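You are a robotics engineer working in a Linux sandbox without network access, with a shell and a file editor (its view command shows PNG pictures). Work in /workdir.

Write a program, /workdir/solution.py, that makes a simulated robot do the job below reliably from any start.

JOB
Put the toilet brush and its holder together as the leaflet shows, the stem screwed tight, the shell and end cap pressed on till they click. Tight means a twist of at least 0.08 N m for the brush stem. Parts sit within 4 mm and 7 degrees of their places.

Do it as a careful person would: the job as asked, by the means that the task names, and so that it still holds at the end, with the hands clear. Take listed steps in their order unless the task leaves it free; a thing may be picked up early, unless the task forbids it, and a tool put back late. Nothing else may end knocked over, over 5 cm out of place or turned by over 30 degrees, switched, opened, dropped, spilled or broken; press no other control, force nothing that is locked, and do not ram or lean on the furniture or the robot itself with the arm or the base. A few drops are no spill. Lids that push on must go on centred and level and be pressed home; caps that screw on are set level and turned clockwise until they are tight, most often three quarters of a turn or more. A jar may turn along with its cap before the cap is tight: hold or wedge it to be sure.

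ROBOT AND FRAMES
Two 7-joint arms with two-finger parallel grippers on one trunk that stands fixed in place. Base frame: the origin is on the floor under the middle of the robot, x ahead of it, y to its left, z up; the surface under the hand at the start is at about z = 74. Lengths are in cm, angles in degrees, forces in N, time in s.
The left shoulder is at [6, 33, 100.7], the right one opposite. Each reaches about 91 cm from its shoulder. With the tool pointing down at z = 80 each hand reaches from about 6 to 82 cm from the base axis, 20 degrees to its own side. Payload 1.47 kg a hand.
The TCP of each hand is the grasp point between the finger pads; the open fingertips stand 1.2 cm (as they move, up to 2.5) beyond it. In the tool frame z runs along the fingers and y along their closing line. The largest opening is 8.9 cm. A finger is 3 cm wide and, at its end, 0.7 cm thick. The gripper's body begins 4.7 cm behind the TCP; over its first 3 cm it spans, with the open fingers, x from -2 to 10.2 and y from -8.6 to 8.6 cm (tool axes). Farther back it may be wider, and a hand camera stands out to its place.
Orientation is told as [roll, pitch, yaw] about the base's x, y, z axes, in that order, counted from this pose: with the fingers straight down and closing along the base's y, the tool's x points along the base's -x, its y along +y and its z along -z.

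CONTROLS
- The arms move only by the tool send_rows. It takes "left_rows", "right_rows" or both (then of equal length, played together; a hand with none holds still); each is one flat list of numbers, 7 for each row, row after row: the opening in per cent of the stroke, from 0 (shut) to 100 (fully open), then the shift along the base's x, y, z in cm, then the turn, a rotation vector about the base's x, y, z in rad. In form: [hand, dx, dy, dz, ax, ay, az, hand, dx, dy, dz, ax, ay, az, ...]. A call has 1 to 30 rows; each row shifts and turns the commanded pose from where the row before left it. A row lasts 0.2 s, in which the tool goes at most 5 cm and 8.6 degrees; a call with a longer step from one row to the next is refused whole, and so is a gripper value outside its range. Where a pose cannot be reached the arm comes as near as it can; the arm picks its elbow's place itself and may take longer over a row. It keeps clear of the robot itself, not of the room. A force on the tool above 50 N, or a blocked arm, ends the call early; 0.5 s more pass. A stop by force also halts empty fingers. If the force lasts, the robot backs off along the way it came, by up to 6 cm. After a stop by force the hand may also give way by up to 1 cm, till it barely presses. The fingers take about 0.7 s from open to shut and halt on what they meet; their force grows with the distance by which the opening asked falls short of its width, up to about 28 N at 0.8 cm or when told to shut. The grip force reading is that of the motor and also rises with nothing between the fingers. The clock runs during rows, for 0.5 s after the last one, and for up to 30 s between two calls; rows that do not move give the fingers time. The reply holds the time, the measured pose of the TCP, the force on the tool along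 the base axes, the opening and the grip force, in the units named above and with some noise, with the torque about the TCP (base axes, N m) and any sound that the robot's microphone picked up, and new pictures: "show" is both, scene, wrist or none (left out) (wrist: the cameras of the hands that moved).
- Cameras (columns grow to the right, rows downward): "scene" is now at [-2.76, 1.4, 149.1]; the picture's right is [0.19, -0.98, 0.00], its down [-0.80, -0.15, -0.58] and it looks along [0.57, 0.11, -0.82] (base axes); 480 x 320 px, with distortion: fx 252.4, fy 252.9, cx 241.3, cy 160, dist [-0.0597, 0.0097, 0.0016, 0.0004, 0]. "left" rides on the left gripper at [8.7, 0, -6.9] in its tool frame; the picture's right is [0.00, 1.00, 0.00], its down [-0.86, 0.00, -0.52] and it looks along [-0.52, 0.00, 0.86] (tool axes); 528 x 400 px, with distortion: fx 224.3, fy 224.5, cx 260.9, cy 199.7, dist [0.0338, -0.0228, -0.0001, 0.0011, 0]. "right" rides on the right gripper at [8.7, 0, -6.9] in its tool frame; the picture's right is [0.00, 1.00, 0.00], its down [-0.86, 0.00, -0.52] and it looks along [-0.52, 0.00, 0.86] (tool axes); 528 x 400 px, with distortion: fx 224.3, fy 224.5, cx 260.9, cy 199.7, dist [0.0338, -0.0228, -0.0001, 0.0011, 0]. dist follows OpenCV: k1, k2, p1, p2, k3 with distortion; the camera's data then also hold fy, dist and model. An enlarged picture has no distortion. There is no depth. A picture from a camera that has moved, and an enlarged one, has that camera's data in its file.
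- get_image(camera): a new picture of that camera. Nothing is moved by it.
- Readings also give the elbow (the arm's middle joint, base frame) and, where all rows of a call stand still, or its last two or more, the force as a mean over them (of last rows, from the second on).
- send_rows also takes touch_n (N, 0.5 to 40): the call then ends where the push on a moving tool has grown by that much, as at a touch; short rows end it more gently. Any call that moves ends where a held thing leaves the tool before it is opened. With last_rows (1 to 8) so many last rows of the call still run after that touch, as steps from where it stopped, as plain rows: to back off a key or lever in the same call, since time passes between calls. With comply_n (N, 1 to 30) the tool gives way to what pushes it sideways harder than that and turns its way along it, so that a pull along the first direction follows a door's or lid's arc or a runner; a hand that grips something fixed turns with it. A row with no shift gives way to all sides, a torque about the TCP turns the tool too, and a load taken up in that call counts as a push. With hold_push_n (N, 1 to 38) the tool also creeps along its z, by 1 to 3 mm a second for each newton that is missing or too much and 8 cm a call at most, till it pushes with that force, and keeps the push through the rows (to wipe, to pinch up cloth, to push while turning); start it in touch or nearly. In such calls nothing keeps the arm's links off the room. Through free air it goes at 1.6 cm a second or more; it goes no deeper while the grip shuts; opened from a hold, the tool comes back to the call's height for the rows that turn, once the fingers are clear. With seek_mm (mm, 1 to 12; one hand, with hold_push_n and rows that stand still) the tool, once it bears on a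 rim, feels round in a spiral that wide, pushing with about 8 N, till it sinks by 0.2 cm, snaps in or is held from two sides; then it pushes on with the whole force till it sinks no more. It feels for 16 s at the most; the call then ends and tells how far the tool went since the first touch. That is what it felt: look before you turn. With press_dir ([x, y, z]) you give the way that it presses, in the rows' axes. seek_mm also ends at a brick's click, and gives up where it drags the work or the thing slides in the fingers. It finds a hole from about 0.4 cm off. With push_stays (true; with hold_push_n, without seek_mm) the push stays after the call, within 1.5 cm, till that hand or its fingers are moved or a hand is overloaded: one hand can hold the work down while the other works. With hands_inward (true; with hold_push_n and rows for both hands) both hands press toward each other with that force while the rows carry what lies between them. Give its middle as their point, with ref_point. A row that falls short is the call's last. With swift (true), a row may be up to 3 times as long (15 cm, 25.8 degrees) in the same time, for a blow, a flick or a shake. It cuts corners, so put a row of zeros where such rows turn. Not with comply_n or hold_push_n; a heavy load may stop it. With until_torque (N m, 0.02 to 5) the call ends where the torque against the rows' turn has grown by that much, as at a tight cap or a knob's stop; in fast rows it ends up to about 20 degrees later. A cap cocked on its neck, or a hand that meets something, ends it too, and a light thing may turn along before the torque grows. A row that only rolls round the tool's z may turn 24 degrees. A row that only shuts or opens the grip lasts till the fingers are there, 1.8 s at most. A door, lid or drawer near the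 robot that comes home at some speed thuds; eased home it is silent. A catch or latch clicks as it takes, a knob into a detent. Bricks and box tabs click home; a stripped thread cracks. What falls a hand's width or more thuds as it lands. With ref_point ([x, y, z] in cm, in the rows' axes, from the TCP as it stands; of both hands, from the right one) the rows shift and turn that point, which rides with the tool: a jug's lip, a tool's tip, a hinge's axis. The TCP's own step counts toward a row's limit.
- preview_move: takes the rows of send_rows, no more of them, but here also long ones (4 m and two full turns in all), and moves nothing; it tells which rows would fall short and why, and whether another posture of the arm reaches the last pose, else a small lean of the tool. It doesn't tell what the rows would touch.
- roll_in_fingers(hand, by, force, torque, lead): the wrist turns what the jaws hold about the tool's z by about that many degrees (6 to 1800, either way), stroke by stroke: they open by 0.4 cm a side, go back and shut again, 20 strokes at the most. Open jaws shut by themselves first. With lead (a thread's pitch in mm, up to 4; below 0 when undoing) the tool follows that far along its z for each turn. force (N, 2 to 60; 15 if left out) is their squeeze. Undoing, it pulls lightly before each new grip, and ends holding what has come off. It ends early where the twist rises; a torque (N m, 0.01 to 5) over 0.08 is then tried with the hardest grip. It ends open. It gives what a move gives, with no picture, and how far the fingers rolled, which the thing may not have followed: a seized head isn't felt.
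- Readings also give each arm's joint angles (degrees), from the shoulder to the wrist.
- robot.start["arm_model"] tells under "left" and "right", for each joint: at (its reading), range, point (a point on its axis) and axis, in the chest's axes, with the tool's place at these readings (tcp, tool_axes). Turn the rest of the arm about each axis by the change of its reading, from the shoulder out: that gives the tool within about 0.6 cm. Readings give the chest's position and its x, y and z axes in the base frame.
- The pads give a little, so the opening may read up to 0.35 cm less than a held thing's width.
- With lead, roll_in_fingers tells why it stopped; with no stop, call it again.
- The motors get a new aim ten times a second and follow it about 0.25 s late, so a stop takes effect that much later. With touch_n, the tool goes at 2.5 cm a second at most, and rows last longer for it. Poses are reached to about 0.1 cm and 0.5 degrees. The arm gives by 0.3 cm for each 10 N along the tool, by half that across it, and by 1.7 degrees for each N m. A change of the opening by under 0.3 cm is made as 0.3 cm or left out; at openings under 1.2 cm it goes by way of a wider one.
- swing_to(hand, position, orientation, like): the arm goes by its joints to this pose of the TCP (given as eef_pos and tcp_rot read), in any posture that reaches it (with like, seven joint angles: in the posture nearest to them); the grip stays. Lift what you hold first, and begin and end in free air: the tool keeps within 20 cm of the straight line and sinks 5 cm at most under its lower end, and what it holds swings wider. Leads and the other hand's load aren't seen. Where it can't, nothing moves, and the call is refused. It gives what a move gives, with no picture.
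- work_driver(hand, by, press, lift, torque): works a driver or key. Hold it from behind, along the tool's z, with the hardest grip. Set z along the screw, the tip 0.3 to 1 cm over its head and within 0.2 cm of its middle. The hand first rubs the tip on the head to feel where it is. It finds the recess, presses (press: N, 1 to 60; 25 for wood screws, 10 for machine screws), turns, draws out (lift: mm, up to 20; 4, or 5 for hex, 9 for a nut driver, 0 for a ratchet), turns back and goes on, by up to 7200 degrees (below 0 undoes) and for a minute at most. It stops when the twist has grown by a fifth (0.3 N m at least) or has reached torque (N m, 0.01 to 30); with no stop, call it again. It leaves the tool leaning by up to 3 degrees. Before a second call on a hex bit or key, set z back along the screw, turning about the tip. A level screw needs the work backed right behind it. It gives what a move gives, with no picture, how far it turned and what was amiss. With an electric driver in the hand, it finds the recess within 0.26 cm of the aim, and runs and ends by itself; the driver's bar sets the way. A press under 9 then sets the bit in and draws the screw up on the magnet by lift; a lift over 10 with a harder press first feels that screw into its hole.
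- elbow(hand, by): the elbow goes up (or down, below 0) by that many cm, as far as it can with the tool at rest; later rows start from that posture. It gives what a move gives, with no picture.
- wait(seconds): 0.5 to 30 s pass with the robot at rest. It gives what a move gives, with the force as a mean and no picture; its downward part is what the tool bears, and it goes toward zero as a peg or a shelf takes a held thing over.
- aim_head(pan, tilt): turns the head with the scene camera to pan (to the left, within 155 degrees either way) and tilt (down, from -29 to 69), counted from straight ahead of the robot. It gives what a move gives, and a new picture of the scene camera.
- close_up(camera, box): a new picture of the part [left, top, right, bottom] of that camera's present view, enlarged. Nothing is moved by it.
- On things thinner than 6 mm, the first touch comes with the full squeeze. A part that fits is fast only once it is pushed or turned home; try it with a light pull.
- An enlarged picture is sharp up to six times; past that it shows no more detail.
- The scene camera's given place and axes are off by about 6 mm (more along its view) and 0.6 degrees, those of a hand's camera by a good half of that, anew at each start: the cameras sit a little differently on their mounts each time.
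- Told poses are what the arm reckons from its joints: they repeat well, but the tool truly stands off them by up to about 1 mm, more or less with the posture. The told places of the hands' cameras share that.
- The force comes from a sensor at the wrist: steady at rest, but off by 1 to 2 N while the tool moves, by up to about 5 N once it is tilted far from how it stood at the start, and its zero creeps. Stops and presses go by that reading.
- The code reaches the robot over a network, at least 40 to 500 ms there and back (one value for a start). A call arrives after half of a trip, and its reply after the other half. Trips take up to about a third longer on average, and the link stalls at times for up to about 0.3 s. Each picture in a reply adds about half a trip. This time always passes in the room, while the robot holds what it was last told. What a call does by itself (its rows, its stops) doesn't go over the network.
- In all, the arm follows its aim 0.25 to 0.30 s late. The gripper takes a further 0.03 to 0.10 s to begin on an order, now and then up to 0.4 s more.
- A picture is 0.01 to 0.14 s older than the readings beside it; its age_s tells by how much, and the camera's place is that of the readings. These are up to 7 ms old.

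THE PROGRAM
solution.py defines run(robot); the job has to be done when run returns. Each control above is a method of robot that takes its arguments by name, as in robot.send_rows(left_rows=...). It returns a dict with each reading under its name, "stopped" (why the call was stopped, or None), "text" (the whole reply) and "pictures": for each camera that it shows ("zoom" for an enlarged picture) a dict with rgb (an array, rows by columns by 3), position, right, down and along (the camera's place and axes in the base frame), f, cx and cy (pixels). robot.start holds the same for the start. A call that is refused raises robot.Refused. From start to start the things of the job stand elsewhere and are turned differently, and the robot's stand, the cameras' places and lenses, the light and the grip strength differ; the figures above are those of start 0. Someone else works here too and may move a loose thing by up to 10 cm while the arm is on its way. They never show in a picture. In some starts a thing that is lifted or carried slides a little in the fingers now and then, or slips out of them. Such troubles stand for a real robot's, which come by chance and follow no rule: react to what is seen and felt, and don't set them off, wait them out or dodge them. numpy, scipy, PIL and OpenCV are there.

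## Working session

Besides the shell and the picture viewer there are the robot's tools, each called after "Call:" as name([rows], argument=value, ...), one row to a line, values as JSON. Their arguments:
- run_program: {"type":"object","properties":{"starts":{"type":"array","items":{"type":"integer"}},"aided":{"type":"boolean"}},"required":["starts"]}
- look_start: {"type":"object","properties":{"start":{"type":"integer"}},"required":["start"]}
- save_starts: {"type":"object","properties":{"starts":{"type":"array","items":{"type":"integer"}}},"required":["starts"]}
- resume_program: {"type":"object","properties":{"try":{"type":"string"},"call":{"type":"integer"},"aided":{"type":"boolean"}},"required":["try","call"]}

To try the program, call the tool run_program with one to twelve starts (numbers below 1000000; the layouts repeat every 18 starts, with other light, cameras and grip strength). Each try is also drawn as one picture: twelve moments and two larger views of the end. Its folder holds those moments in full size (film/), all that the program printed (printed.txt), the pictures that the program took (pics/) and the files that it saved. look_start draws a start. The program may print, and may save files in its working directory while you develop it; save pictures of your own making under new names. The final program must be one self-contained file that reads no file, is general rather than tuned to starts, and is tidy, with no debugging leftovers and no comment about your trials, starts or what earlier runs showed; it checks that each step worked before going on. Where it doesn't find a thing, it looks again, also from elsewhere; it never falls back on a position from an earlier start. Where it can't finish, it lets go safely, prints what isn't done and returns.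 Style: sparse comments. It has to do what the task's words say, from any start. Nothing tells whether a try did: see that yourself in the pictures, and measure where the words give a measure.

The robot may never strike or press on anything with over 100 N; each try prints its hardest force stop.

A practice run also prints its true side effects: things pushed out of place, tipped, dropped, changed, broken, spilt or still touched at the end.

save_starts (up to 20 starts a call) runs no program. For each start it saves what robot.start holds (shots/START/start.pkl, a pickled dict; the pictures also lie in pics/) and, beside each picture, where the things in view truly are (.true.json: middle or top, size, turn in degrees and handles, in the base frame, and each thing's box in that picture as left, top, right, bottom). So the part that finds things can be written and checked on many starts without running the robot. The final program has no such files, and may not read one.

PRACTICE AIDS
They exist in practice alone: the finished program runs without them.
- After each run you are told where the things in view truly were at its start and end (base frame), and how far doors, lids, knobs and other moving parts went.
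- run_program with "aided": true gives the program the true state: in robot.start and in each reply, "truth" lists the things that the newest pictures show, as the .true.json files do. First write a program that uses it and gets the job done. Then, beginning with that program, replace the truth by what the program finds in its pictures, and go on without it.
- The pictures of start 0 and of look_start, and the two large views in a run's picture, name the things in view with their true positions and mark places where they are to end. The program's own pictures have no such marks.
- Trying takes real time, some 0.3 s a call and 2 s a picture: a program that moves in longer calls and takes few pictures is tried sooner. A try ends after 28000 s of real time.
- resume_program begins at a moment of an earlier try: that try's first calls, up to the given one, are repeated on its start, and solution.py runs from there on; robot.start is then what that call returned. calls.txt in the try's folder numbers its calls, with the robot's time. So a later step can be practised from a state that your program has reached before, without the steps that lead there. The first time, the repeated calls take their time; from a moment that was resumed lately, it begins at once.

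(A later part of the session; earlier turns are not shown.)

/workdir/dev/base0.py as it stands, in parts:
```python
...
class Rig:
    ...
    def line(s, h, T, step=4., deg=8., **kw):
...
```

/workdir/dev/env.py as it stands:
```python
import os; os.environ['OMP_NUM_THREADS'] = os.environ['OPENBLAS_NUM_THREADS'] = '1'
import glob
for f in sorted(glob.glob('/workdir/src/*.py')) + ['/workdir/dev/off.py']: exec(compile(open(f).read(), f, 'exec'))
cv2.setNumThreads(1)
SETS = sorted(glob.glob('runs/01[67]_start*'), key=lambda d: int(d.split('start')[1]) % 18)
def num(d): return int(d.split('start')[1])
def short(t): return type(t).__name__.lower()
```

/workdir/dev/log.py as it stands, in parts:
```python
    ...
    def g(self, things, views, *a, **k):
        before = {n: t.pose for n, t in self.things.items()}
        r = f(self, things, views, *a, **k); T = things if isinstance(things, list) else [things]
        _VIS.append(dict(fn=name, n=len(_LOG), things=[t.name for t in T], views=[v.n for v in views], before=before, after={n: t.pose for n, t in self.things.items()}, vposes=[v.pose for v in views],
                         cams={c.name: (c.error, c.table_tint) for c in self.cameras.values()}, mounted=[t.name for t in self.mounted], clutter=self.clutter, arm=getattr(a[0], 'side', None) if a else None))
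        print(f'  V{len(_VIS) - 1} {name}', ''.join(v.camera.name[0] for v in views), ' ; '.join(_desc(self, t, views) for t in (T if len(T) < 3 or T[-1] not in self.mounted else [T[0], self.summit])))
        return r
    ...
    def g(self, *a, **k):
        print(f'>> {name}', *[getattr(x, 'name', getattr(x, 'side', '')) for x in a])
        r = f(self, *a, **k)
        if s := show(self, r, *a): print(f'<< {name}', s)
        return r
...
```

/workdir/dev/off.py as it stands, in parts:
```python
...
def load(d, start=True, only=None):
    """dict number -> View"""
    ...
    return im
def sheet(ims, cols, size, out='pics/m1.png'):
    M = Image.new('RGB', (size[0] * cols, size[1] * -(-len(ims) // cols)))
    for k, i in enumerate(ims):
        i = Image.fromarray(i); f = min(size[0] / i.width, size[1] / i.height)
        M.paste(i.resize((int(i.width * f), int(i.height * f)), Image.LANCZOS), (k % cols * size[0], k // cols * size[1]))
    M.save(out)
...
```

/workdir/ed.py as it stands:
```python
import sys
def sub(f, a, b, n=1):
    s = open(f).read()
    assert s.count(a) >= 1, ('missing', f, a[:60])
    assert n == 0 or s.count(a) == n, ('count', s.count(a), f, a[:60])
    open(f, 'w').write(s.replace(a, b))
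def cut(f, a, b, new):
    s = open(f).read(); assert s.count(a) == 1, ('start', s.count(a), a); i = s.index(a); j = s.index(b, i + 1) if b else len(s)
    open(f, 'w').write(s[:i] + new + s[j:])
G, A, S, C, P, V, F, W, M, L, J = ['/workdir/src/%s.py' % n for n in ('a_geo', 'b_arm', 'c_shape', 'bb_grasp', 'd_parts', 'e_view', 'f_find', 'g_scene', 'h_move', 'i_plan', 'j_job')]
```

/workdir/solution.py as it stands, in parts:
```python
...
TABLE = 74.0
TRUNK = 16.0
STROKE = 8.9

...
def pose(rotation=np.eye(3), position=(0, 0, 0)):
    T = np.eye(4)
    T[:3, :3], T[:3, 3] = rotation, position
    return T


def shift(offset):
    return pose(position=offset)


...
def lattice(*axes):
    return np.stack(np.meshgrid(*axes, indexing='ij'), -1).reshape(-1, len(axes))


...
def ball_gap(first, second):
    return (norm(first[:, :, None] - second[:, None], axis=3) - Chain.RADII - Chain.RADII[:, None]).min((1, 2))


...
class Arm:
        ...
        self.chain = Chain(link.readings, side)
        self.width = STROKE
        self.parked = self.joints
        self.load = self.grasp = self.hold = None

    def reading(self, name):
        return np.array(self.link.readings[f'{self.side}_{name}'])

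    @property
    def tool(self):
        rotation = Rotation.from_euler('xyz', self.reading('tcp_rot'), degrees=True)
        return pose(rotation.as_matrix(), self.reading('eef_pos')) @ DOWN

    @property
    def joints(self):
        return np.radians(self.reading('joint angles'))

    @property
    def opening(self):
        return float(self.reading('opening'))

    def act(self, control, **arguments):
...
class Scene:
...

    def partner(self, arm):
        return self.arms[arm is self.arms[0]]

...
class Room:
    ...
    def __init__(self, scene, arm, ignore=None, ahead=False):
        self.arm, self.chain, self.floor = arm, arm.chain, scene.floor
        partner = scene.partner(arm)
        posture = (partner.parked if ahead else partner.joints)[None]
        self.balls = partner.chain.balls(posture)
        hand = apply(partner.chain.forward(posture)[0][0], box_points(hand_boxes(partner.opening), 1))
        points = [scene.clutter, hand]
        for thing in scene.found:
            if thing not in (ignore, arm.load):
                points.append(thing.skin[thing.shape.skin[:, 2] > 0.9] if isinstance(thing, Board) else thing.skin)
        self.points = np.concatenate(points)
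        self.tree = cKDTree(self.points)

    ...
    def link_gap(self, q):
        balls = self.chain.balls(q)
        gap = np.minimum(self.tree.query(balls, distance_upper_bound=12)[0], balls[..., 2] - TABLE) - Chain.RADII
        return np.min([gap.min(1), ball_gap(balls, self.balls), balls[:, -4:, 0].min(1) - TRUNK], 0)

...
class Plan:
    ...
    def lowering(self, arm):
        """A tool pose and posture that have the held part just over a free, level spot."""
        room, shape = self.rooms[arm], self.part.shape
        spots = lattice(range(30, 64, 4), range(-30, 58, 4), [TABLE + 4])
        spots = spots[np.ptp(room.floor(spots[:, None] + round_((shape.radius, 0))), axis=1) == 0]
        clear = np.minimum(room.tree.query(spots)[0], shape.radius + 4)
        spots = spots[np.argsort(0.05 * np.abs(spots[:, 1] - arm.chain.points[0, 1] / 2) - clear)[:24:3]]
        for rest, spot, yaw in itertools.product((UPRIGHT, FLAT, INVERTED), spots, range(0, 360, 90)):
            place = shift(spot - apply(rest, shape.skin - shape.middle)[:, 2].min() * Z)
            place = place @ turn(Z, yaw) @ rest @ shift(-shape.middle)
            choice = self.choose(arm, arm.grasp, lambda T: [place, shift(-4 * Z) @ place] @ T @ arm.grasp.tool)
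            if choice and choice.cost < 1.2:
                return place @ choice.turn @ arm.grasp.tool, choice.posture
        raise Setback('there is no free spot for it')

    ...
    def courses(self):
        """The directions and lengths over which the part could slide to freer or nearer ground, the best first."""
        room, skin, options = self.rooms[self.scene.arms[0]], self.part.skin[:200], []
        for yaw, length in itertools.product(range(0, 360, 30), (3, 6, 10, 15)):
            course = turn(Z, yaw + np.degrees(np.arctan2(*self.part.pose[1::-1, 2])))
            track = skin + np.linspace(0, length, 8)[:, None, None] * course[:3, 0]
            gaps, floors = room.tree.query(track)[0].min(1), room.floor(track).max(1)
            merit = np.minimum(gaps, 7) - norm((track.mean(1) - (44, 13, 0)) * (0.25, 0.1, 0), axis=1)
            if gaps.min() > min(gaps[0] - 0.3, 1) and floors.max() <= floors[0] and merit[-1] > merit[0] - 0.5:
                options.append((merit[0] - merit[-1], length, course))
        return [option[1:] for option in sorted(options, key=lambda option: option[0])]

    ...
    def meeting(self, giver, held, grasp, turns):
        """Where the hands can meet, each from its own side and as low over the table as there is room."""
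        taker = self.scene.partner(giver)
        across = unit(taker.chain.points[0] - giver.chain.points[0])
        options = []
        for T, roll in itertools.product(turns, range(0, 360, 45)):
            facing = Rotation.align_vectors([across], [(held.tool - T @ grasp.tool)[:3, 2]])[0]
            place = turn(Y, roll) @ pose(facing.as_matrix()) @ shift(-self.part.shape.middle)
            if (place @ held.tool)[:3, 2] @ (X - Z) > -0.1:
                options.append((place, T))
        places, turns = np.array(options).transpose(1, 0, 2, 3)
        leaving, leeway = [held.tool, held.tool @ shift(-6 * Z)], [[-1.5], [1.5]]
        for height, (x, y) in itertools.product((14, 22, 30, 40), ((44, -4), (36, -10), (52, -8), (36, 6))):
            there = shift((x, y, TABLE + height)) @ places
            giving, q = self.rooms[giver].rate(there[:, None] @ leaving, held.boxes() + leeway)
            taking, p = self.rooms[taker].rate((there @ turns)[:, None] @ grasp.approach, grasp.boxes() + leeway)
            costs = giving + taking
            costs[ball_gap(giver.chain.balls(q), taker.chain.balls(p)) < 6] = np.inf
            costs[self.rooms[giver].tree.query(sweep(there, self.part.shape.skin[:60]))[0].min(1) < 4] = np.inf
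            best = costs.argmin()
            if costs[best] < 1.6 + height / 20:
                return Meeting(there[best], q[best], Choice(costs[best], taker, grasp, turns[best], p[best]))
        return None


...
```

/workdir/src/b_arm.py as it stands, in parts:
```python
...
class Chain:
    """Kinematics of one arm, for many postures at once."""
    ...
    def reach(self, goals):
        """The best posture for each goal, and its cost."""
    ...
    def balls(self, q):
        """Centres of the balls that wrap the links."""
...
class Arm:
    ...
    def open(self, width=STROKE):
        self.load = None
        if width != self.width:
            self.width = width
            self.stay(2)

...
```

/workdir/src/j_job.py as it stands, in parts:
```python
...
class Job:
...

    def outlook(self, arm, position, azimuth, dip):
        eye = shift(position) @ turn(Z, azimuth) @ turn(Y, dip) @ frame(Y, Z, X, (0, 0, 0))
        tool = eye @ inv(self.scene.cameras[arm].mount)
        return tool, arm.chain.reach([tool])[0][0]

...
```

```bash
cd /workdir && cat > dev/t30.py <<'E'
import pickle, json, numpy as np, cv2
tiles = []
for s in range(18):
    P, cl = pickle.load(open(f'dev/scene{s}.pkl', 'rb'))
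    c = json.load(open(f'shots/{s}/pics/000_scene.json')); im = cv2.imread(f'shots/{s}/pics/000_scene.png')
    xs, ys = np.meshgrid(np.arange(110, 0, -0.5), np.arange(90, -60, -0.5), indexing='ij')
    W = np.stack([xs, ys, np.full_like(xs, 74)], -1) - c['position']
    R = np.array([c['right'], c['down'], c['along']]); q = W @ R.T
    K = np.array([[c.get('f') or c['fx'], 0, c['cx']], [0, c.get('fy'), c['cy']], [0, 0, 1]])
    uv = cv2.projectPoints(q.reshape(-1, 3), np.zeros(3), np.zeros(3), K, np.array(c['dist']))[0].reshape(*xs.shape, 2).astype('f4')
    t = cv2.remap(im, uv[..., 0], uv[..., 1], cv2.INTER_LINEAR)
    for x in range(10, 110, 10): cv2.line(t, (0, 2 * (110 - x)), (12, 2 * (110 - x)), (0, 0, 255)); cv2.putText(t, str(x), (12, 2 * (110 - x) + 3), 0, .3, (0, 0, 255))
    m = (P['rack'][0, 3] + P['board'][0, 3]) / 2
    cv2.line(t, (100, int(2 * (110 - m))), (200, int(2 * (110 - m))), (0, 255, 255))
    cv2.putText(t, str(s), (270, 15), 0, .5, (0, 0, 255)); tiles.append(t)
    print(s, *[f'{n} {P[n][:2, 3].round(0)}' for n in ('rack', 'board', 'foot', 'leaflet') if P[n] is not None])
cv2.imwrite('pics/m1.png', np.vstack([np.hstack(tiles[i:i + 6]) for i in (0, 6, 12)]))
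E
python3 dev/t30.py
```

```text
0 rack [ 45. -15.] board [47. 46.] foot [49. 13.] leaflet [78. 14.]
1 rack [ 45. -10.] board [46. 47.] foot [48. 16.] leaflet [75. 20.]
2 rack [ 46. -17.] board [47. 47.] foot [54. 16.] leaflet [75. 19.]
3 rack [ 39. -22.] board [42. 40.] foot [48. 10.] leaflet [71.  9.]
4 rack [ 47. -12.] board [46. 51.] foot [55. 22.] leaflet [78. 21.]
5 rack [58. -5.] board [58. 59.] foot [57. 25.] leaflet [89. 29.]
6 rack [ 52. -10.] board [50. 53.] foot [60. 25.] leaflet [82. 20.]
7 rack [ 51. -13.] board [52. 49.] foot [51. 18.] leaflet [83. 16.]
8 rack [40.  1.] board [42. 52.] foot [48. 23.] leaflet [69. 26.]
9 rack [ 43. -11.] board [42. 51.] foot [41. 17.] leaflet [73. 24.]
10 rack [ 47. -15.] board [45. 40.] foot [52.  9.] leaflet [78.  8.]Traceback (most recent call last):
  File "/workdir/dev/t30.py", line 4, in <module>
    P, cl = pickle.load(open(f'dev/scene{s}.pkl', 'rb'))
                        ~~~~^^^^^^^^^^^^^^^^^^^^^^^^^^^
FileNotFoundError: [Errno 2] No such file or directory: 'dev/scene11.pkl'
```

View /workdir/pics/m1.png

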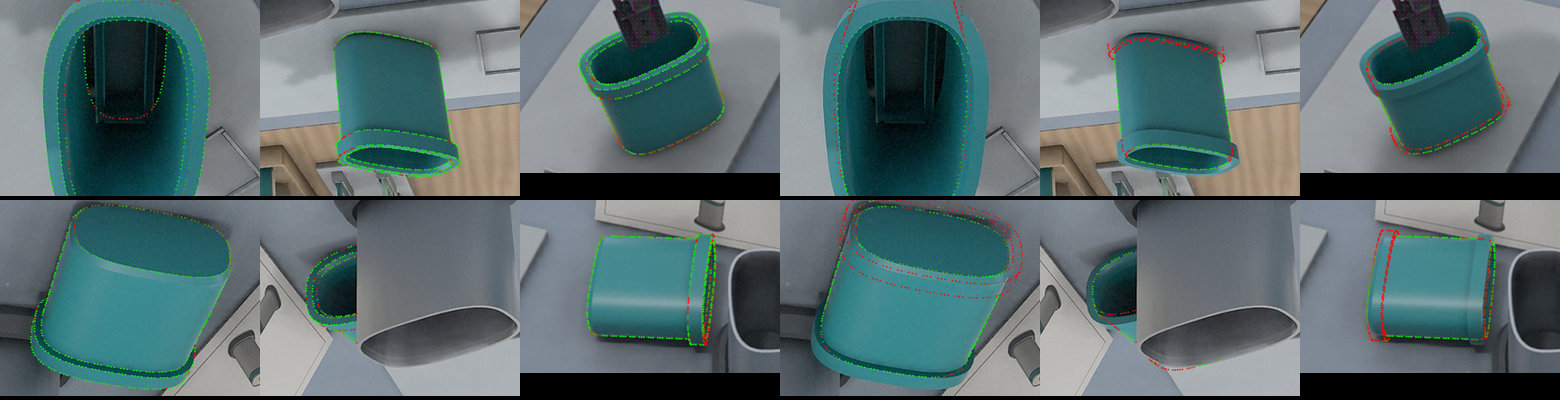

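```bash
cd /workdir && ls dev/scene*.pkl | tr '\n' ' '; sed -i "s|^for s in range(18):|import os\nfor s in range(18):\n    if not os.path.exists(f'dev/scene{s}.pkl'): tiles.append(tiles[-1] * 0); continue|" dev/t30.py && python3 dev/t30.py | tail -7
```

```text
dev/scene0.pkl dev/scene1.pkl dev/scene10.pkl dev/scene12.pkl dev/scene13.pkl dev/scene14.pkl dev/scene15.pkl dev/scene2.pkl dev/scene3.pkl dev/scene4.pkl dev/scene5.pkl dev/scene6.pkl dev/scene7.pkl dev/scene8.pkl dev/scene9.pkl 8 rack [40.  1.] board [42. 52.] foot [48. 23.] leaflet [69. 26.]
9 rack [ 43. -11.] board [42. 51.] foot [41. 17.] leaflet [73. 24.]
10 rack [ 47. -15.] board [45. 40.] foot [52.  9.] leaflet [78.  8.]
12 rack [ 40. -18.] board [41. 45.] foot [49. 15.] leaflet [73. 17.]
13 rack [ 46. -13.] board [39. 52.] foot [49. 23.] leaflet [75. 21.]
14 rack [ 47. -16.] board [46. 42.] foot [53.  7.] leaflet [77. 16.]
15 rack [49. -6.] board [50. 53.] foot [54. 23.] leaflet [83. 25.]
```

View /workdir/pics/m1.png

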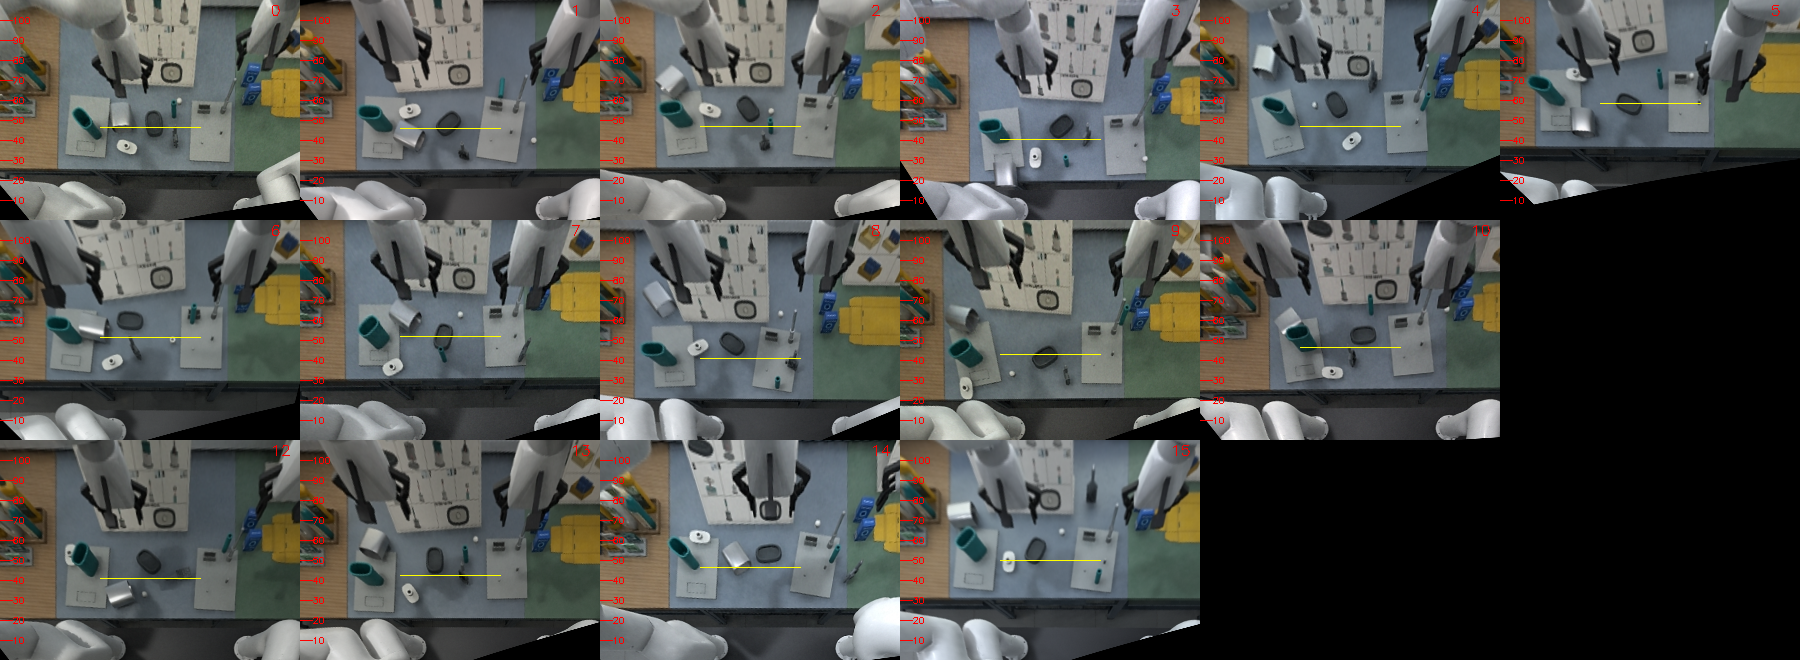

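```bash
cd /workdir && cat dev/plan_all.sh dev/bulge.sh; for f in $(cat dev/bulge.sh dev/plan_all.sh | grep -o 'dev/t[0-9a-z_]*\.py' | sort -u); do echo "== $f"; cut -c1-260 $f; done; cut -c1-200 dev/fake.py
```

```text
(python dev/t9.py 0 1 2 3 4 5 6 7 > /tmp/a.txt 2>&1 & python dev/t9.py 8 9 10 12 13 14 15 > /tmp/b.txt 2>&1; wait); cat /tmp/a.txt /tmp/b.txt | grep -v -E '^   [a-z]+ \[. G c0\.[03] s1 dip[0-9] rel0 z[0-9]+\] [0-9]s' | sed 's/ swings / sw/; s/ rows / r/' | cut -c1-230
(python dev/t23.py $1 0 1 2 3 4 5 6 7 2> /tmp/a.txt >/tmp/a1.txt & python dev/t23.py $1 8 9 10 12 13 14 15 2> /tmp/b.txt >/tmp/b1.txt; wait); cat /tmp/a.txt /tmp/b.txt | awk '$4 > 7 || ($9 > 104 && $2 ~ /shell|cup/)' ; cat /tmp/a.txt /tmp/b.txt | wc -l; grep FAIL /tmp/a1.txt /tmp/b1.txt
== dev/t23.py
src = open('dev/t9.py').read().split('\n', 1); exec(src[0])
_go = Room.go
def go(self, route, goal):
    if route and self.arm.load:
        q = route[1]; legs = [l[-1] for l in np.array_split(np.arange(len(q)), 1 + len(q) // LEG)]; pts = [q[0], *q[legs]]
        fine = np.concatenate([np.linspace(a, b, 8) for a, b in zip(pts, pts[1:])])
        p = sweep(self.chain.forward(fine)[0] @ self.arm.hold, self.arm.load.shape.middle[None])[:, 0]
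        a, b = self.arm.load.middle, apply(goal @ self.arm.hold, self.arm.load.shape.middle)
        u = unit((b - a)[:2]); side = np.abs((p - a)[:, :2] @ [u[1], -u[0]]).max()
        sys.stderr.write(f'{L} {self.arm.load.name} side {side:.0f} x {p[:, 0].min():.0f}..{p[:, 0].max():.0f} ({a[0]:.0f},{b[0]:.0f}) z {p[:, 2].max():.0f} ({a[2]:.0f},{b[2]:.0f}) legs {len(legs)}\n')
    _go(self, route, goal)
Room.go = go
LEG = int(sys.argv.pop(1))
exec(src[1])
== dev/t9.py
exec(open('dev/env.py').read()); exec(open('dev/fake.py').read()); exec(open('dev/dbg.py').read())
lays = [int(a) for a in sys.argv[1:]]
for d in SETS:
    L = num(d) % 18
    if L not in lays: continue
    job = fake_job(d); sc = job.scene
    poses, sc.clutter = pickle.load(open(f'dev/scene{L}.pkl', 'rb'))
    for n, t in sc.things.items(): t.pose = poses[n]
    sc.inspect = lambda part, arm=None: True
    sc.look = lambda *a, **k: []
    sc.review = lambda p: None
    sc.measure = lambda *a, **k: []
    def sh(part): part.pose = sc.seat(part); return True
    sc.search_holder = sh
    shut = Arm.shut_on
    def shut_on(self, part, grasp):
        job.link.solid = grasp.width; shut(self, part, grasp)
        z = (part.pose @ grasp.tool)[:3, 2]
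        print(f'[{self.side[0].upper()} {type(grasp).__name__[0]} c{grasp.cost:.1f} s{int(grasp.seats)} dip{np.degrees(np.arccos(-z[2])):.0f} rel{np.degrees(np.arccos(-grasp.tool[2, 2])):.0f} z{self.tool[2, 3]:.0f}]', end=' ')
    Arm.shut_on = shut_on
    def push(self, force, line, **o): job.link.sounds += 'snap'
    Arm.push = push
    act = Arm.act
    def act2(self, control, **kw):
        if control == 'roll_in_fingers': return 'torque asked'
        job.link.solid = self.grasp.width if self.load else job.link.solid if self.width == 0 else 0
        return act(self, control, **kw)
    Arm.act = act2
    print('layout', L)
    for name in job.ORDER:
        t0 = time.process_time(); job.link.n.clear(); part = sc.things[name]; print('  ', name, end=' ')
        try:
            job.link.sounds = ''; job.attempt(part)
        except Setback as e:
            import traceback
            print('FAIL', e, [f.name for f in traceback.extract_tb(e.__traceback__)][1:], end=' ')
            for a in job.arms: a.load = None
            part.pose = UPRIGHT; part.pose = sc.seat(part)
        part.freedom = MOUNTED; sc.mounted.append(part)
        print(f'{time.process_time() - t0:.0f}s rows', sum(n for n in job.link.n if n != 'swing'), 'swings', job.link.n.count('swing'), flush=True)
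    Arm.shut_on = shut; Arm.act = act
# offline scene from a survey set
class FakeLink(Link):
    def __call__(self, control, **kw):
        if control == 'aim_head': return {'pictures': {'scene': self.scene_pic}}
        if control == 'swing_to':
            self.n.append('swing'); self.put(kw['hand'], pose(Rotation.from_euler('xyz', kw['orientation'], degrees=True).as_matrix(), kw['position']) @ DOWN, np.radians(kw['like'])); return {'stopped
        assert control == 'send_rows', control
        side = 'left' if 'left_rows' in kw else 'right'; arm = self.arms[side]; T = arm.tool; q = arm.joints[None]
        rows = np.reshape(kw[side + '_rows'], (-1, 7)); self.n.append(len(rows))
        assert norm(rows[:, 1:4], axis=1).max() < 5 and np.degrees(norm(rows[:, 4:], axis=1)).max() < 8.6
        for r in rows:
            T = pose(cv2.Rodrigues(r[4:])[0] @ T[:3, :3], T[:3, 3] + r[1:4]); q = arm.chain.solve([T], q, 8)[0]
        self.put(side, T, q[0]); self.readings[side + '_opening'] = max(rows[-1, 0] * STROKE / 100, self.solid)
        return {'stopped': None}
    def put(self, side, T, q):
        self.readings.update({side + '_eef_pos': T[:3, 3], side + '_tcp_rot': Rotation.from_matrix((T @ DOWN)[:3, :3]).as_euler('xyz', degrees=True), side + '_joint angles': np.degrees(q)})
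def fake_job(d):
    global Link
    st = pickle.load(open(d + '/start.pkl', 'rb')); st['pictures'] = {c: readpic(f'{d}/pics/000_{c}.png') for c in ('scene', 'left', 'right')}
    keep = Link; Link = FakeLink; FakeLink.scene_pic = st['pictures']['scene']
    job = Job(FakeRobot(st)); Link = keep
    job.link.arms = {a.side: a for a in job.arms}; job.link.n = []; job.link.solid = 0
    return job
```

```bash
cd /workdir && cp -r src src_038 && cat > /tmp/e.py <<'E'
from ed import *
sub(W, '''    def partner(self, arm):''', '''    @property
    def centre(self):
        """The middle of the work area, well in from the table's edge."""
        return np.mean([thing.pose[:3, 3] for thing in self.found if isinstance(thing, (Board, Foot))], 0)

    def partner(self, arm):''')
sub(L, "spots = lattice(range(30, 64, 4), range(-30, 58, 4), [TABLE + 4])", "spots = self.scene.centre + lattice(range(-10, 18, 4), range(-44, 44, 4), [4])")
sub(L, "norm((track.mean(1) - (44, 13, 0)) * (0.25, 0.1, 0), axis=1)", "norm((track.mean(1) - self.scene.centre) * (0.25, 0.1, 0), axis=1)")
sub(L, """        for height, (x, y) in itertools.product((14, 22, 30, 40), ((44, -4), (36, -10), (52, -8), (36, 6))):
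            there = shift((x, y, TABLE + height)) @ places""", """        for height, (x, y) in itertools.product((14, 22, 30, 40), ((2, -6), (-2, -2), (6, -10), (-6, -8), (-6, 4))):
            there = shift((self.scene.centre[0] + x, y, TABLE + height)) @ places""")
E
PYTHONPATH=. python3 /tmp/e.py
sed -i 's|legs {len(legs)}\\n|legs {len(legs)} edge {p[:, 0].min() - EDGE(self):.0f} ends {min(a[0], b[0]) - EDGE(self):.0f}\\n|; s|^Room.go = go|Room.go = go\nEDGE = lambda room: (sc.things["rack"].pose[0, 3] + sc.things["board"].pose[0, 3]) / 2 - 20.5|' dev/t23.py
cat src/*.py > solution.py; time bash dev/bulge.sh 6; cat /tmp/a.txt /tmp/b.txt | awk '$14 < 14 && $14 < $16 - 1'
```

```text
1 shell side 0 x 41..48 (41,48) z 106 (88,84) legs 7 edge 15 ends 15
1 grip side 8 x 48..64 (65,48) z 119 (79,113) legs 5 edge 23 ends 23
2 shell side 23 x 51..75 (51,54) z 136 (96,83) legs 6 edge 25 ends 25
2 cap side 8 x 53..61 (53,54) z 122 (79,110) legs 4 edge 27 ends 27
8 shell side 5 x 41..69 (69,41) z 114 (84,96) legs 4 edge 21 ends 21
8 shell side 0 x 41..48 (41,48) z 108 (96,83) legs 5 edge 21 ends 21
13 shell side 3 x 47..51 (47,49) z 106 (96,84) legs 4 edge 25 ends 25
15 grip side 8 x 38..56 (38,54) z 119 (83,113) legs 3 edge 9 ends 9
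121
7 grip side 2 x 36..47 (40,51) z 117 (82,113) legs 5 edge 5 ends 9
real	3m18.982s
user	5m28.362s
sys	0m0.958s
```

```bash
cd /workdir && cat /tmp/a.txt /tmp/b.txt | awk '$14 < 19' | cut -c1-90; grep -h -E 'stem' /tmp/a1.txt /tmp/b1.txt | cut -c1-150
```

```text
0 cup side 0 x 44..49 (44,49) z 99 (84,93) legs 3 edge 18 ends 18
0 head side 1 x 39..49 (39,49) z 104 (85,96) legs 3 edge 14 ends 14
0 guard side 0 x 37..49 (37,49) z 101 (79,95) legs 3 edge 11 ends 11
1 shell side 0 x 40..42 (42,41) z 95 (85,88) legs 7 edge 15 ends 15
1 shell side 0 x 41..48 (41,48) z 106 (88,84) legs 7 edge 15 ends 15
1 head side 0 x 31..48 (31,48) z 102 (85,96) legs 3 edge 6 ends 6
1 cap side 1 x 39..48 (39,48) z 116 (79,110) legs 3 edge 14 ends 14
2 head side 0 x 35..54 (35,54) z 105 (85,96) legs 4 edge 9 ends 9
2 grip side 7 x 43..56 (43,54) z 119 (82,113) legs 4 edge 17 ends 17
3 shell side 0 x 20..48 (20,48) z 89 (84,83) legs 4 edge -0 ends -0
3 guard side 1 x 32..48 (32,48) z 105 (79,95) legs 3 edge 12 ends 12
3 grip side 3 x 29..44 (29,48) z 117 (82,113) legs 4 edge 9 ends 9
3 cap side 1 x 31..48 (31,48) z 116 (80,110) legs 4 edge 11 ends 11
4 guard side 1 x 37..55 (37,55) z 102 (79,95) legs 3 edge 11 ends 11
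5 shell side 0 x 43..57 (43,57) z 89 (85,83) legs 7 edge 5 ends 5
6 head side 0 x 43..60 (43,60) z 102 (85,96) legs 3 edge 12 ends 12
6 guard side 0 x 39..60 (39,60) z 101 (79,95) legs 3 edge 9 ends 9
7 cup side 0 x 49..51 (49,51) z 98 (84,92) legs 3 edge 18 ends 18
7 head side 1 x 40..51 (40,51) z 102 (86,96) legs 3 edge 9 ends 9
7 guard side 0 x 36..51 (36,51) z 101 (80,95) legs 4 edge 5 ends 5
7 grip side 2 x 36..47 (40,51) z 117 (82,113) legs 5 edge 5 ends 9
8 cup side 0 x 39..48 (39,48) z 98 (84,92) legs 3 edge 18 ends 18
8 head side 1 x 36..48 (36,48) z 102 (86,96) legs 3 edge 16 ends 16
8 grip side 1 x 27..48 (27,48) z 119 (83,113) legs 4 edge 6 ends 6
9 cup side 1 x 40..42 (40,41) z 99 (84,93) legs 3 edge 17 ends 17
9 head side 0 x 30..41 (30,41) z 102 (85,96) legs 4 edge 7 ends 7
9 guard side 1 x 26..41 (26,41) z 101 (80,95) legs 4 edge 4 ends 4
9 stem side 3 x 39..53 (53,41) z 106 (87,102) legs 3 edge 17 ends 19
9 cap side 1 x 33..41 (33,41) z 110 (79,110) legs 3 edge 11 ends 11
10 head side 4 x 39..49 (39,52) z 100 (85,96) legs 3 edge 13 ends 13
10 guard side 1 x 33..52 (33,52) z 101 (80,95) legs 2 edge 8 ends 8
12 shell side 1 x 31..49 (31,49) z 89 (84,83) legs 2 edge 11 ends 11
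12 cap side 1 x 32..49 (32,49) z 111 (79,110) legs 3 edge 12 ends 12
13 cup side 0 x 39..49 (39,49) z 99 (84,93) legs 3 edge 17 ends 17
13 head side 0 x 39..49 (39,49) z 104 (85,96) legs 4 edge 18 ends 18
13 guard side 0 x 33..49 (33,49) z 101 (79,95) legs 3 edge 11 ends 11
14 head side 1 x 40..53 (40,53) z 108 (85,96) legs 4 edge 14 ends 14
15 grip side 8 x 38..56 (38,54) z 119 (83,113) legs 3 edge 9 ends 9
   stem [R G c0.0 s0 dip70 rel70 z85] [L G c0.0 s1 dip36 rel0 z94] 6s rows 102 swings 18
   stem [R G c0.0 s0 dip70 rel70 z85] [L G c0.0 s1 dip36 rel0 z94] 6s rows 95 swings 14
   stem [R G c0.0 s0 dip70 rel70 z84] [L G c0.0 s1 dip36 rel0 z94] 6s rows 102 swings 18
   stem [R G c0.0 s1 dip0 rel0 z91] 2s rows 62 swings 8
   stem [R G c0.3 s0 dip70 rel70 z85] [L G c0.0 s1 dip48 rel0 z93] 6s rows 105 swings 24
   stem [R G c0.0 s0 dip70 rel70 z84] [L G c0.0 s1 dip36 rel0 z94] 5s rows 95 swings 17
   stem [R G c0.3 s0 dip70 rel70 z85] [L G c0.0 s1 dip36 rel0 z94] 6s rows 108 swings 21
   stem [R G c0.0 s0 dip70 rel70 z84] [L G c0.0 s1 dip36 rel0 z94] 5s rows 102 swings 18
   stem [L G c0.0 s1 dip0 rel0 z91] 2s rows 62 swings 7
   stem [R G c0.0 s1 dip0 rel0 z91] 2s rows 62 swings 8
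   stem [R G c0.0 s0 dip70 rel70 z84] [L G c0.0 s1 dip36 rel0 z94] 6s rows 95 swings 14
   stem [R G c0.0 s0 dip70 rel70 z84] [L G c0.0 s1 dip36 rel0 z94] 6s rows 102 swings 14
   stem [R G c0.0 s0 dip70 rel70 z85] [L G c0.0 s1 dip36 rel0 z94] 6s rows 105 swings 17
   stem [R G c0.0 s1 dip0 rel0 z91] 2s rows 62 swings 8
   stem [R G c0.0 s0 dip70 rel70 z85] [L G c0.0 s1 dip36 rel0 z94] 6s rows 98 swings 18
```

```bash
cd /workdir && python3 dev/odd.py 038 2>&1 | cut -c1-200 | head -40; grep -n -E '^ #1(4[6-9]|5[0-9]) |^cup' runs/038_start181/printed.txt | cut -c1-230
```

```text
038_start181 155 attempt:p cup moved older foot [-0.2 -1.1  0. ] 9 | 155 attempt:p cup moved lder shell [-0.2 -1.1 -0.1] 9 | 516 press: grip moved brush stem [0.  0.7 0. ] -1 | 517 press: grip moved b
038_start184 272 thud | 475 press: grip moved brush stem [-0.5 -0.7  0. ] 1 | 476 press: grip moved brush stem [0.4 0.8 0. ] -1 | 530 press:d cap moved andle grip [0.  0.6 0. ] 1 | 530 press:d cap mov
038_start185 263 thud
038_start187 445 press: grip moved brush stem [0.2 0.6 0. ] -2 | 446 press: grip moved brush stem [-0.1 -0.8  0. ] 0
038_start190 361 press: grip moved brush stem [0.1 0.6 0. ] -1 | 362 press: grip moved brush stem [-0.1 -0.6  0. ] 0
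038_start192 
038_start196 382 screw: stem moved lash guard [0.1 0.1 0.7] 17
038_start197 68 take:shell moved drip cup [0.  0.6 0. ] 5 | 261 screw: stem moved lash guard [-0.2 -0.1  0.7] 31 | 370 press: grip moved brush stem [-0.5 -0.8  0. ] 0 | 371 press: grip moved brush ste
159:cup: it slipped out of the fingers
186: #146 pic close_up right
187: #147 pic close_up scene
191: #148 t200 send2 R  [37.42, -35.76, 111.28] [0.4, -23.8, 71.8] F [0.2, 0.1, 0.2] op 3.6 
192: #149 t202 send6 R  [33.2, -35.44, 115.51] [0.4, -23.8, 71.8] F [0.0, 0.0, 0.1] op 3.6 
193: #150 t204 swin R  [38.14, -34.16, 124.65] [-15.5, 19.6, 129.2] F [0.2, 0.3, -0.2] op 3.6 
194: #151 t205 swin R  [52.0, -14.02, 122.92] [37.4, 29.2, -145.3] F [0.3, 0.1, 0.5] op 3.6 
195: #152 t210 send23 R  [41.22, 19.58, 87.75] [57.1, -36.2, -72.2] F [0.2, 0.2, 0.1] op 3.6 right hand out of reach, approached as far as the arm can: row 18 (row 18: the arm would meet the other arm; short by 0.4 cm and 1.0 degr
196: #153 t211 send7 R  [41.23, 19.68, 87.65] [57.1, -36.2, -72.2] F [0.4, 0.3, 0.1] op 3.6 right hand out of reach, approached as far as the arm can: row 1 (row 1: the arm would meet the other arm; short by 1.6 cm and 3.0 degrees
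197:cup: the arm did not get where it should
199: #154 t212 send6 R  [41.24, 19.66, 87.64] [57.1, -36.2, -72.2] F [0.4, 0.2, 0.1] op 3.6 right hand out of reach, approached as far as the arm can: row 1 (row 1: the arm would meet the other arm; short by 1.2 cm and 0.0 degrees
200: #155 t214 swin R  [52.43, -11.74, 100.09] [43.6, 0.1, -143.4] F [0.1, 0.4, 0.3] op 3.6 
201: #156 t216 swin R  [44.94, -30.94, 104.03] [12.6, 5.7, 138.5] F [0.5, 0.0, 0.1] op 3.6 
202: #157 t217 swin R  [37.35, -35.69, 111.34] [0.1, -23.8, 71.9] F [0.0, 0.2, 0.3] op 3.6 
203: #158 t218 send2 R  [37.52, -35.77, 111.31] [0.1, -23.7, 72.0] F [0.2, 0.1, 0.2] op 3.6 
204: #159 t220 send2 R  [37.51, -35.76, 111.31] [0.1, -23.7, 72.0] F [0.2, 0.1, 0.0] op 8.83 
244:cup: it had to be pushed to a freer spot
```

```bash
cd /workdir && cat > /tmp/g.py <<'E'
exec(open('dev/env.py').read())
import glob, re
for d in sorted(glob.glob('runs/0[2-9]*')):
    try: L = pickle.load(open(f'{d}/log.pkl', 'rb')); st = pickle.load(open(f'{d}/start.pkl', 'rb')); ch = {s: Chain(st, s) for s in ('left', 'right')}
    except Exception: continue
    bad = {int(m[1]): m[2] for l in open(f'{d}/printed.txt') if (m := re.match(r' #(\d+).*out of reach.*?: row \d+ \(row \d+: ([^;]*)', l))}
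    q = {s: np.radians([e[3][s + '_joint angles'] for e in L]) for s in ch}
    a, b = ch['left'].balls(q['left']), ch['right'].balls(q['right'])
    G = norm(a[:, :, None] - b[:, None], axis=3) - Chain.RADII - Chain.RADII[:, None]; g = G.min((1, 2))
    if bad or g.min() < 9: print(d[5:], 'min', g.min().round(1), [(k, v[:32], g[k - 1].round(1).item(), *map(int, np.unravel_index(G[k - 1].argmin(), G.shape[1:]))) for k, v in list(bad.items())[:3]])
E
python3 /tmp/g.py
```

```text
024_start12 min 4.3 []
037_start189 min 10.7 [(421, 'the arm is stretched', 24.6, 2, 7)]
038_start181 min 7.6 [(152, 'the arm would meet the other arm', 7.6, 0, 8), (153, 'the arm would meet the other arm', 7.7, 0, 8), (154, 'the arm would meet the other arm', 7.7, 0, 8)]
```

```bash
cd /workdir && cat > /tmp/g.py <<'E'
exec(open('dev/env.py').read())
import glob, re
for d in sorted(glob.glob('runs/0[2-9]*')):
    try: L = pickle.load(open(f'{d}/log.pkl', 'rb')); st = pickle.load(open(f'{d}/start.pkl', 'rb')); ch = {s: Chain(st, s) for s in ('left', 'right')}
    except Exception: continue
    q = {s: np.radians([e[3][s + '_joint angles'] for e in L]) for s in ch}
    for s, o in (('left', 'right'), ('right', 'left')):
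        b = ch[s].balls(q[s]); col = ch[o].points[0] - np.arange(27)[:, None] * Z
        G = cKDTree(col).query(b)[0] - Chain.RADII; k, j = np.unravel_index(G.argmin(), G.shape)
        if G.min() < 16: print(d[5:], s, G.min().round(1), k + 1, j, b[k, j].round(), ch[o].points[0].round())
E
python3 /tmp/g.py; sed -n 203,262p runs/038_start181/printed.txt | grep -v ' pic ' | cut -c1-150 | head -40
```

```text
024_start12 right 12.2 363 7 [ 24.  25. 102.] [  6.  33. 101.]
037_start187 right 16.0 514 10 [20. 18. 98.] [  6.  33. 101.]
038_start181 right 12.0 153 8 [18. 21. 99.] [  6.  33. 101.]
 #158 t218 send2 R  [37.52, -35.77, 111.31] [0.1, -23.7, 72.0] F [0.2, 0.1, 0.2] op 3.6 
 #159 t220 send2 R  [37.51, -35.76, 111.31] [0.1, -23.7, 72.0] F [0.2, 0.1, 0.0] op 8.83 
  V26 measure lrs foot [47.9  14.46 74.96] l0 e1.01/1.06 err[-0.1 -0.   0.1] ; shell [47.91 14.47 80.1 ] l0 e1.11/1.24 err[-0.1 -0.   0. ]
  V27 measure lrs guard [53.6  34.02 75.71] l7 e1.01/1.06 err[-0.1  0.   0. ] ; grip [ 64.57 -10.31  75.19] l90 e0.95/0.98 err[-0.1 -0.   0.1] ; cap [
  V28 measure lrs cup [47.04 26.   77.48] l76 e0.21/0.22 err[-0.4 -0.3  0.8]
  V29 search lrslrslrs cup [47.32 26.17 76.7 ] l86 e0.96/0.97 err[-0.1 -0.1  0. ]
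  V30 measure lrs cup [47.31 26.22 76.72] l87 e1.08/1.12 err[-0.1 -0.1  0. ]
  flip cup [-0.27 -0.96  0.06] 0.81
 #184 t235 send2 L  [33.97, 59.91, 113.2] [0.1, -23.7, -68.0] F [-0.4, -0.4, 0.0] op 3.96 
 #185 t237 swin L  [45.0, 53.14, 105.61] [14.8, -24.2, -111.9] F [-0.5, -0.6, 0.1] op 3.96 
 #186 t239 swin L  [53.02, 40.55, 96.19] [28.8, -15.1, -157.4] F [-0.2, -0.4, 0.6] op 3.96 
 #187 t240 swin L  [54.51, 25.6, 86.18] [34.8, 0.0, 164.1] F [-0.6, -0.5, 0.0] op 3.96 
 #188 t241 send2 L  [54.49, 25.63, 86.28] [35.1, 0.0, 164.2] F [-0.5, -0.8, 0.0] op 3.96 
 #189 t246 send20 L {'touch_n': 6} [54.54, 25.64, 79.28] [35.1, 0.0, 164.2] F [-0.5, -0.4, 0.5] op 3.96 
 #190 t251 send19 L {'touch_n': 6} [46.35, 27.98, 79.27] [35.1, 0.0, 164.3] F [-0.3, -0.5, 0.4] op 3.96 
 #191 t255 send19 L {'touch_n': 6} [39.92, 29.75, 79.28] [35.1, 0.0, 164.3] F [-0.6, -0.4, 0.4] op 3.96 
 #192 t258 send8 L  [40.9, 29.46, 86.23] [35.1, 0.1, 164.3] F [-0.5, -0.6, 0.1] op 3.96 
cup: it had to be pushed to a freer spot
>> attempt cup
 #193 t259 swin L  [44.2, 39.69, 94.63] [30.6, -14.0, -160.4] F [-0.7, -0.6, 0.4] op 3.96 
 #194 t262 swin L  [41.51, 51.55, 104.5] [16.3, -24.5, -114.6] F [-0.4, -0.5, 0.1] op 3.96 
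 #195 t263 swin L  [33.98, 59.88, 113.18] [0.0, -23.9, -67.7] F [-0.4, -0.6, 0.2] op 3.96 
 #196 t265 send2 L  [34.03, 59.85, 113.18] [0.3, -23.9, -68.4] F [-0.8, -0.6, -0.2] op 3.96 
 #197 t266 send2 L  [34.04, 59.83, 113.18] [0.3, -23.9, -68.4] F [-0.7, -0.5, -0.2] op 8.88 
  V31 measure lrs foot [47.91 14.47 74.94] l0 e1.03/1.07 err[-0.1 -0.   0. ] ; shell [47.91 14.49 80.09] l0 e1.13/1.25 err[-0.1 -0.  -0. ]
  V32 measure lrs guard [53.61 34.05 75.69] l7 e1.01/1.05 err[-0.1  0.1 -0. ] ; grip [ 64.58 -10.3   75.16] l90 e0.94/0.96 err[-0.1 -0.   0.1] ; cap [
  V33 measure lrs cup [32.7  30.34 76.77] l87 e0.14/0.14 err[-1.3  1.5  0.1]
```

```bash
cd /workdir && cat > /tmp/e.py <<'E'
from ed import *
sub(M, "        self.balls = partner.chain.balls(posture)\n", "        self.balls, self.pillar = partner.chain.balls(posture), partner.chain.points[0, :2]\n")
sub(M, "        return np.min([gap.min(1), ball_gap(balls, self.balls), balls[:, -4:, 0].min(1) - TRUNK], 0)",
"""        gap = np.minimum(gap, norm(balls[..., :2] - self.pillar, axis=2) - SHOULDER)
        return np.min([gap.min(1), ball_gap(balls, self.balls), balls[:, -4:, 0].min(1) - TRUNK], 0)""")
sub(G, "TRUNK = 16.0\n", "TRUNK, SHOULDER = 16.0, 19.5  # how far an arm keeps from the robot's middle and from the other shoulder\n")
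sub(L, "            merit = np.minimum(gaps, 7) - norm((track.mean(1) - self.scene.centre) * (0.25, 0.1, 0), axis=1)\n",
"""            x, y, _ = (track.mean(1) - self.scene.centre).T
            merit = np.minimum(gaps, 7) - np.hypot(0.25 * x, 0.1 * y) + np.minimum(x + 10, 0)
""")
E
PYTHONPATH=. python3 /tmp/e.py; cat src/*.py > solution.py; cut -c1-220 dev/t21.py; time bash dev/plan_all.sh | grep -c . ; grep -h FAIL /tmp/a.txt /tmp/b.txt
```

```text
# random drops: can the part be taken, at once or after ideal nudges?
exec(open('dev/t13.py').read().split("if __name__")[0])
import time
rng = np.random.default_rng(1)
for name in sys.argv[2:]:
    res = []; t0 = time.time()
    for L in (0, 3, 6, 9, 14):
        job, sc, part = setup(L, name); src = part.middle; foot = sc.things['foot'].middle
        room = Room(sc, job.arms[0], part, True); n = 0
        while n < int(sys.argv[1]):
            rests = [r for r in part.rests if not (r is UPRIGHT and name in ('head', 'stem', 'grip'))]
            i = rng.integers(len(rests)); R = turn(Z, rng.uniform(0, 360)) @ rests[i] @ shift(-part.shape.middle)
            p = src + rng.uniform(0, 1) * (foot - src) + rng.normal(0, 6, 3); part.pose = shift(p) @ R
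            fl = sc.floor(part.skin); part.pose = shift((fl.max() - part.skin[:, 2].min()) * Z) @ part.pose
            if np.ptp(fl) or room.tree.query(part.skin)[0].min() < 0.4 or norm((part.middle - foot)[:2]) < 5 or sc.things['leaflet'].covers(part.middle[None])[0]: continue
            n += 1; start = part.middle; out = 'X'
            try:
                for k in range(5):
                    if Plan(sc, part).pick(): out = str(k); break
                    part.pose = shift(Plan(sc, part).nudging().way) @ part.pose
            except Setback: out = 'N'
            res.append(out)
            if out in 'XN': print('  ', name, L, out, 'rest', i, start.round(0), part.middle.round(0), part.pose[:3, 2].round(1), 'foot', foot[:2].round(0), 'picks', sum(bool(pl.picking(a, g)) for pl in [Plan(sc, part)] 
    print(name, ''.join(res), round(time.time() - t0), 's', flush=True)
59
real	2m50.709s
user	5m5.016s
sys	0m0.829s
```

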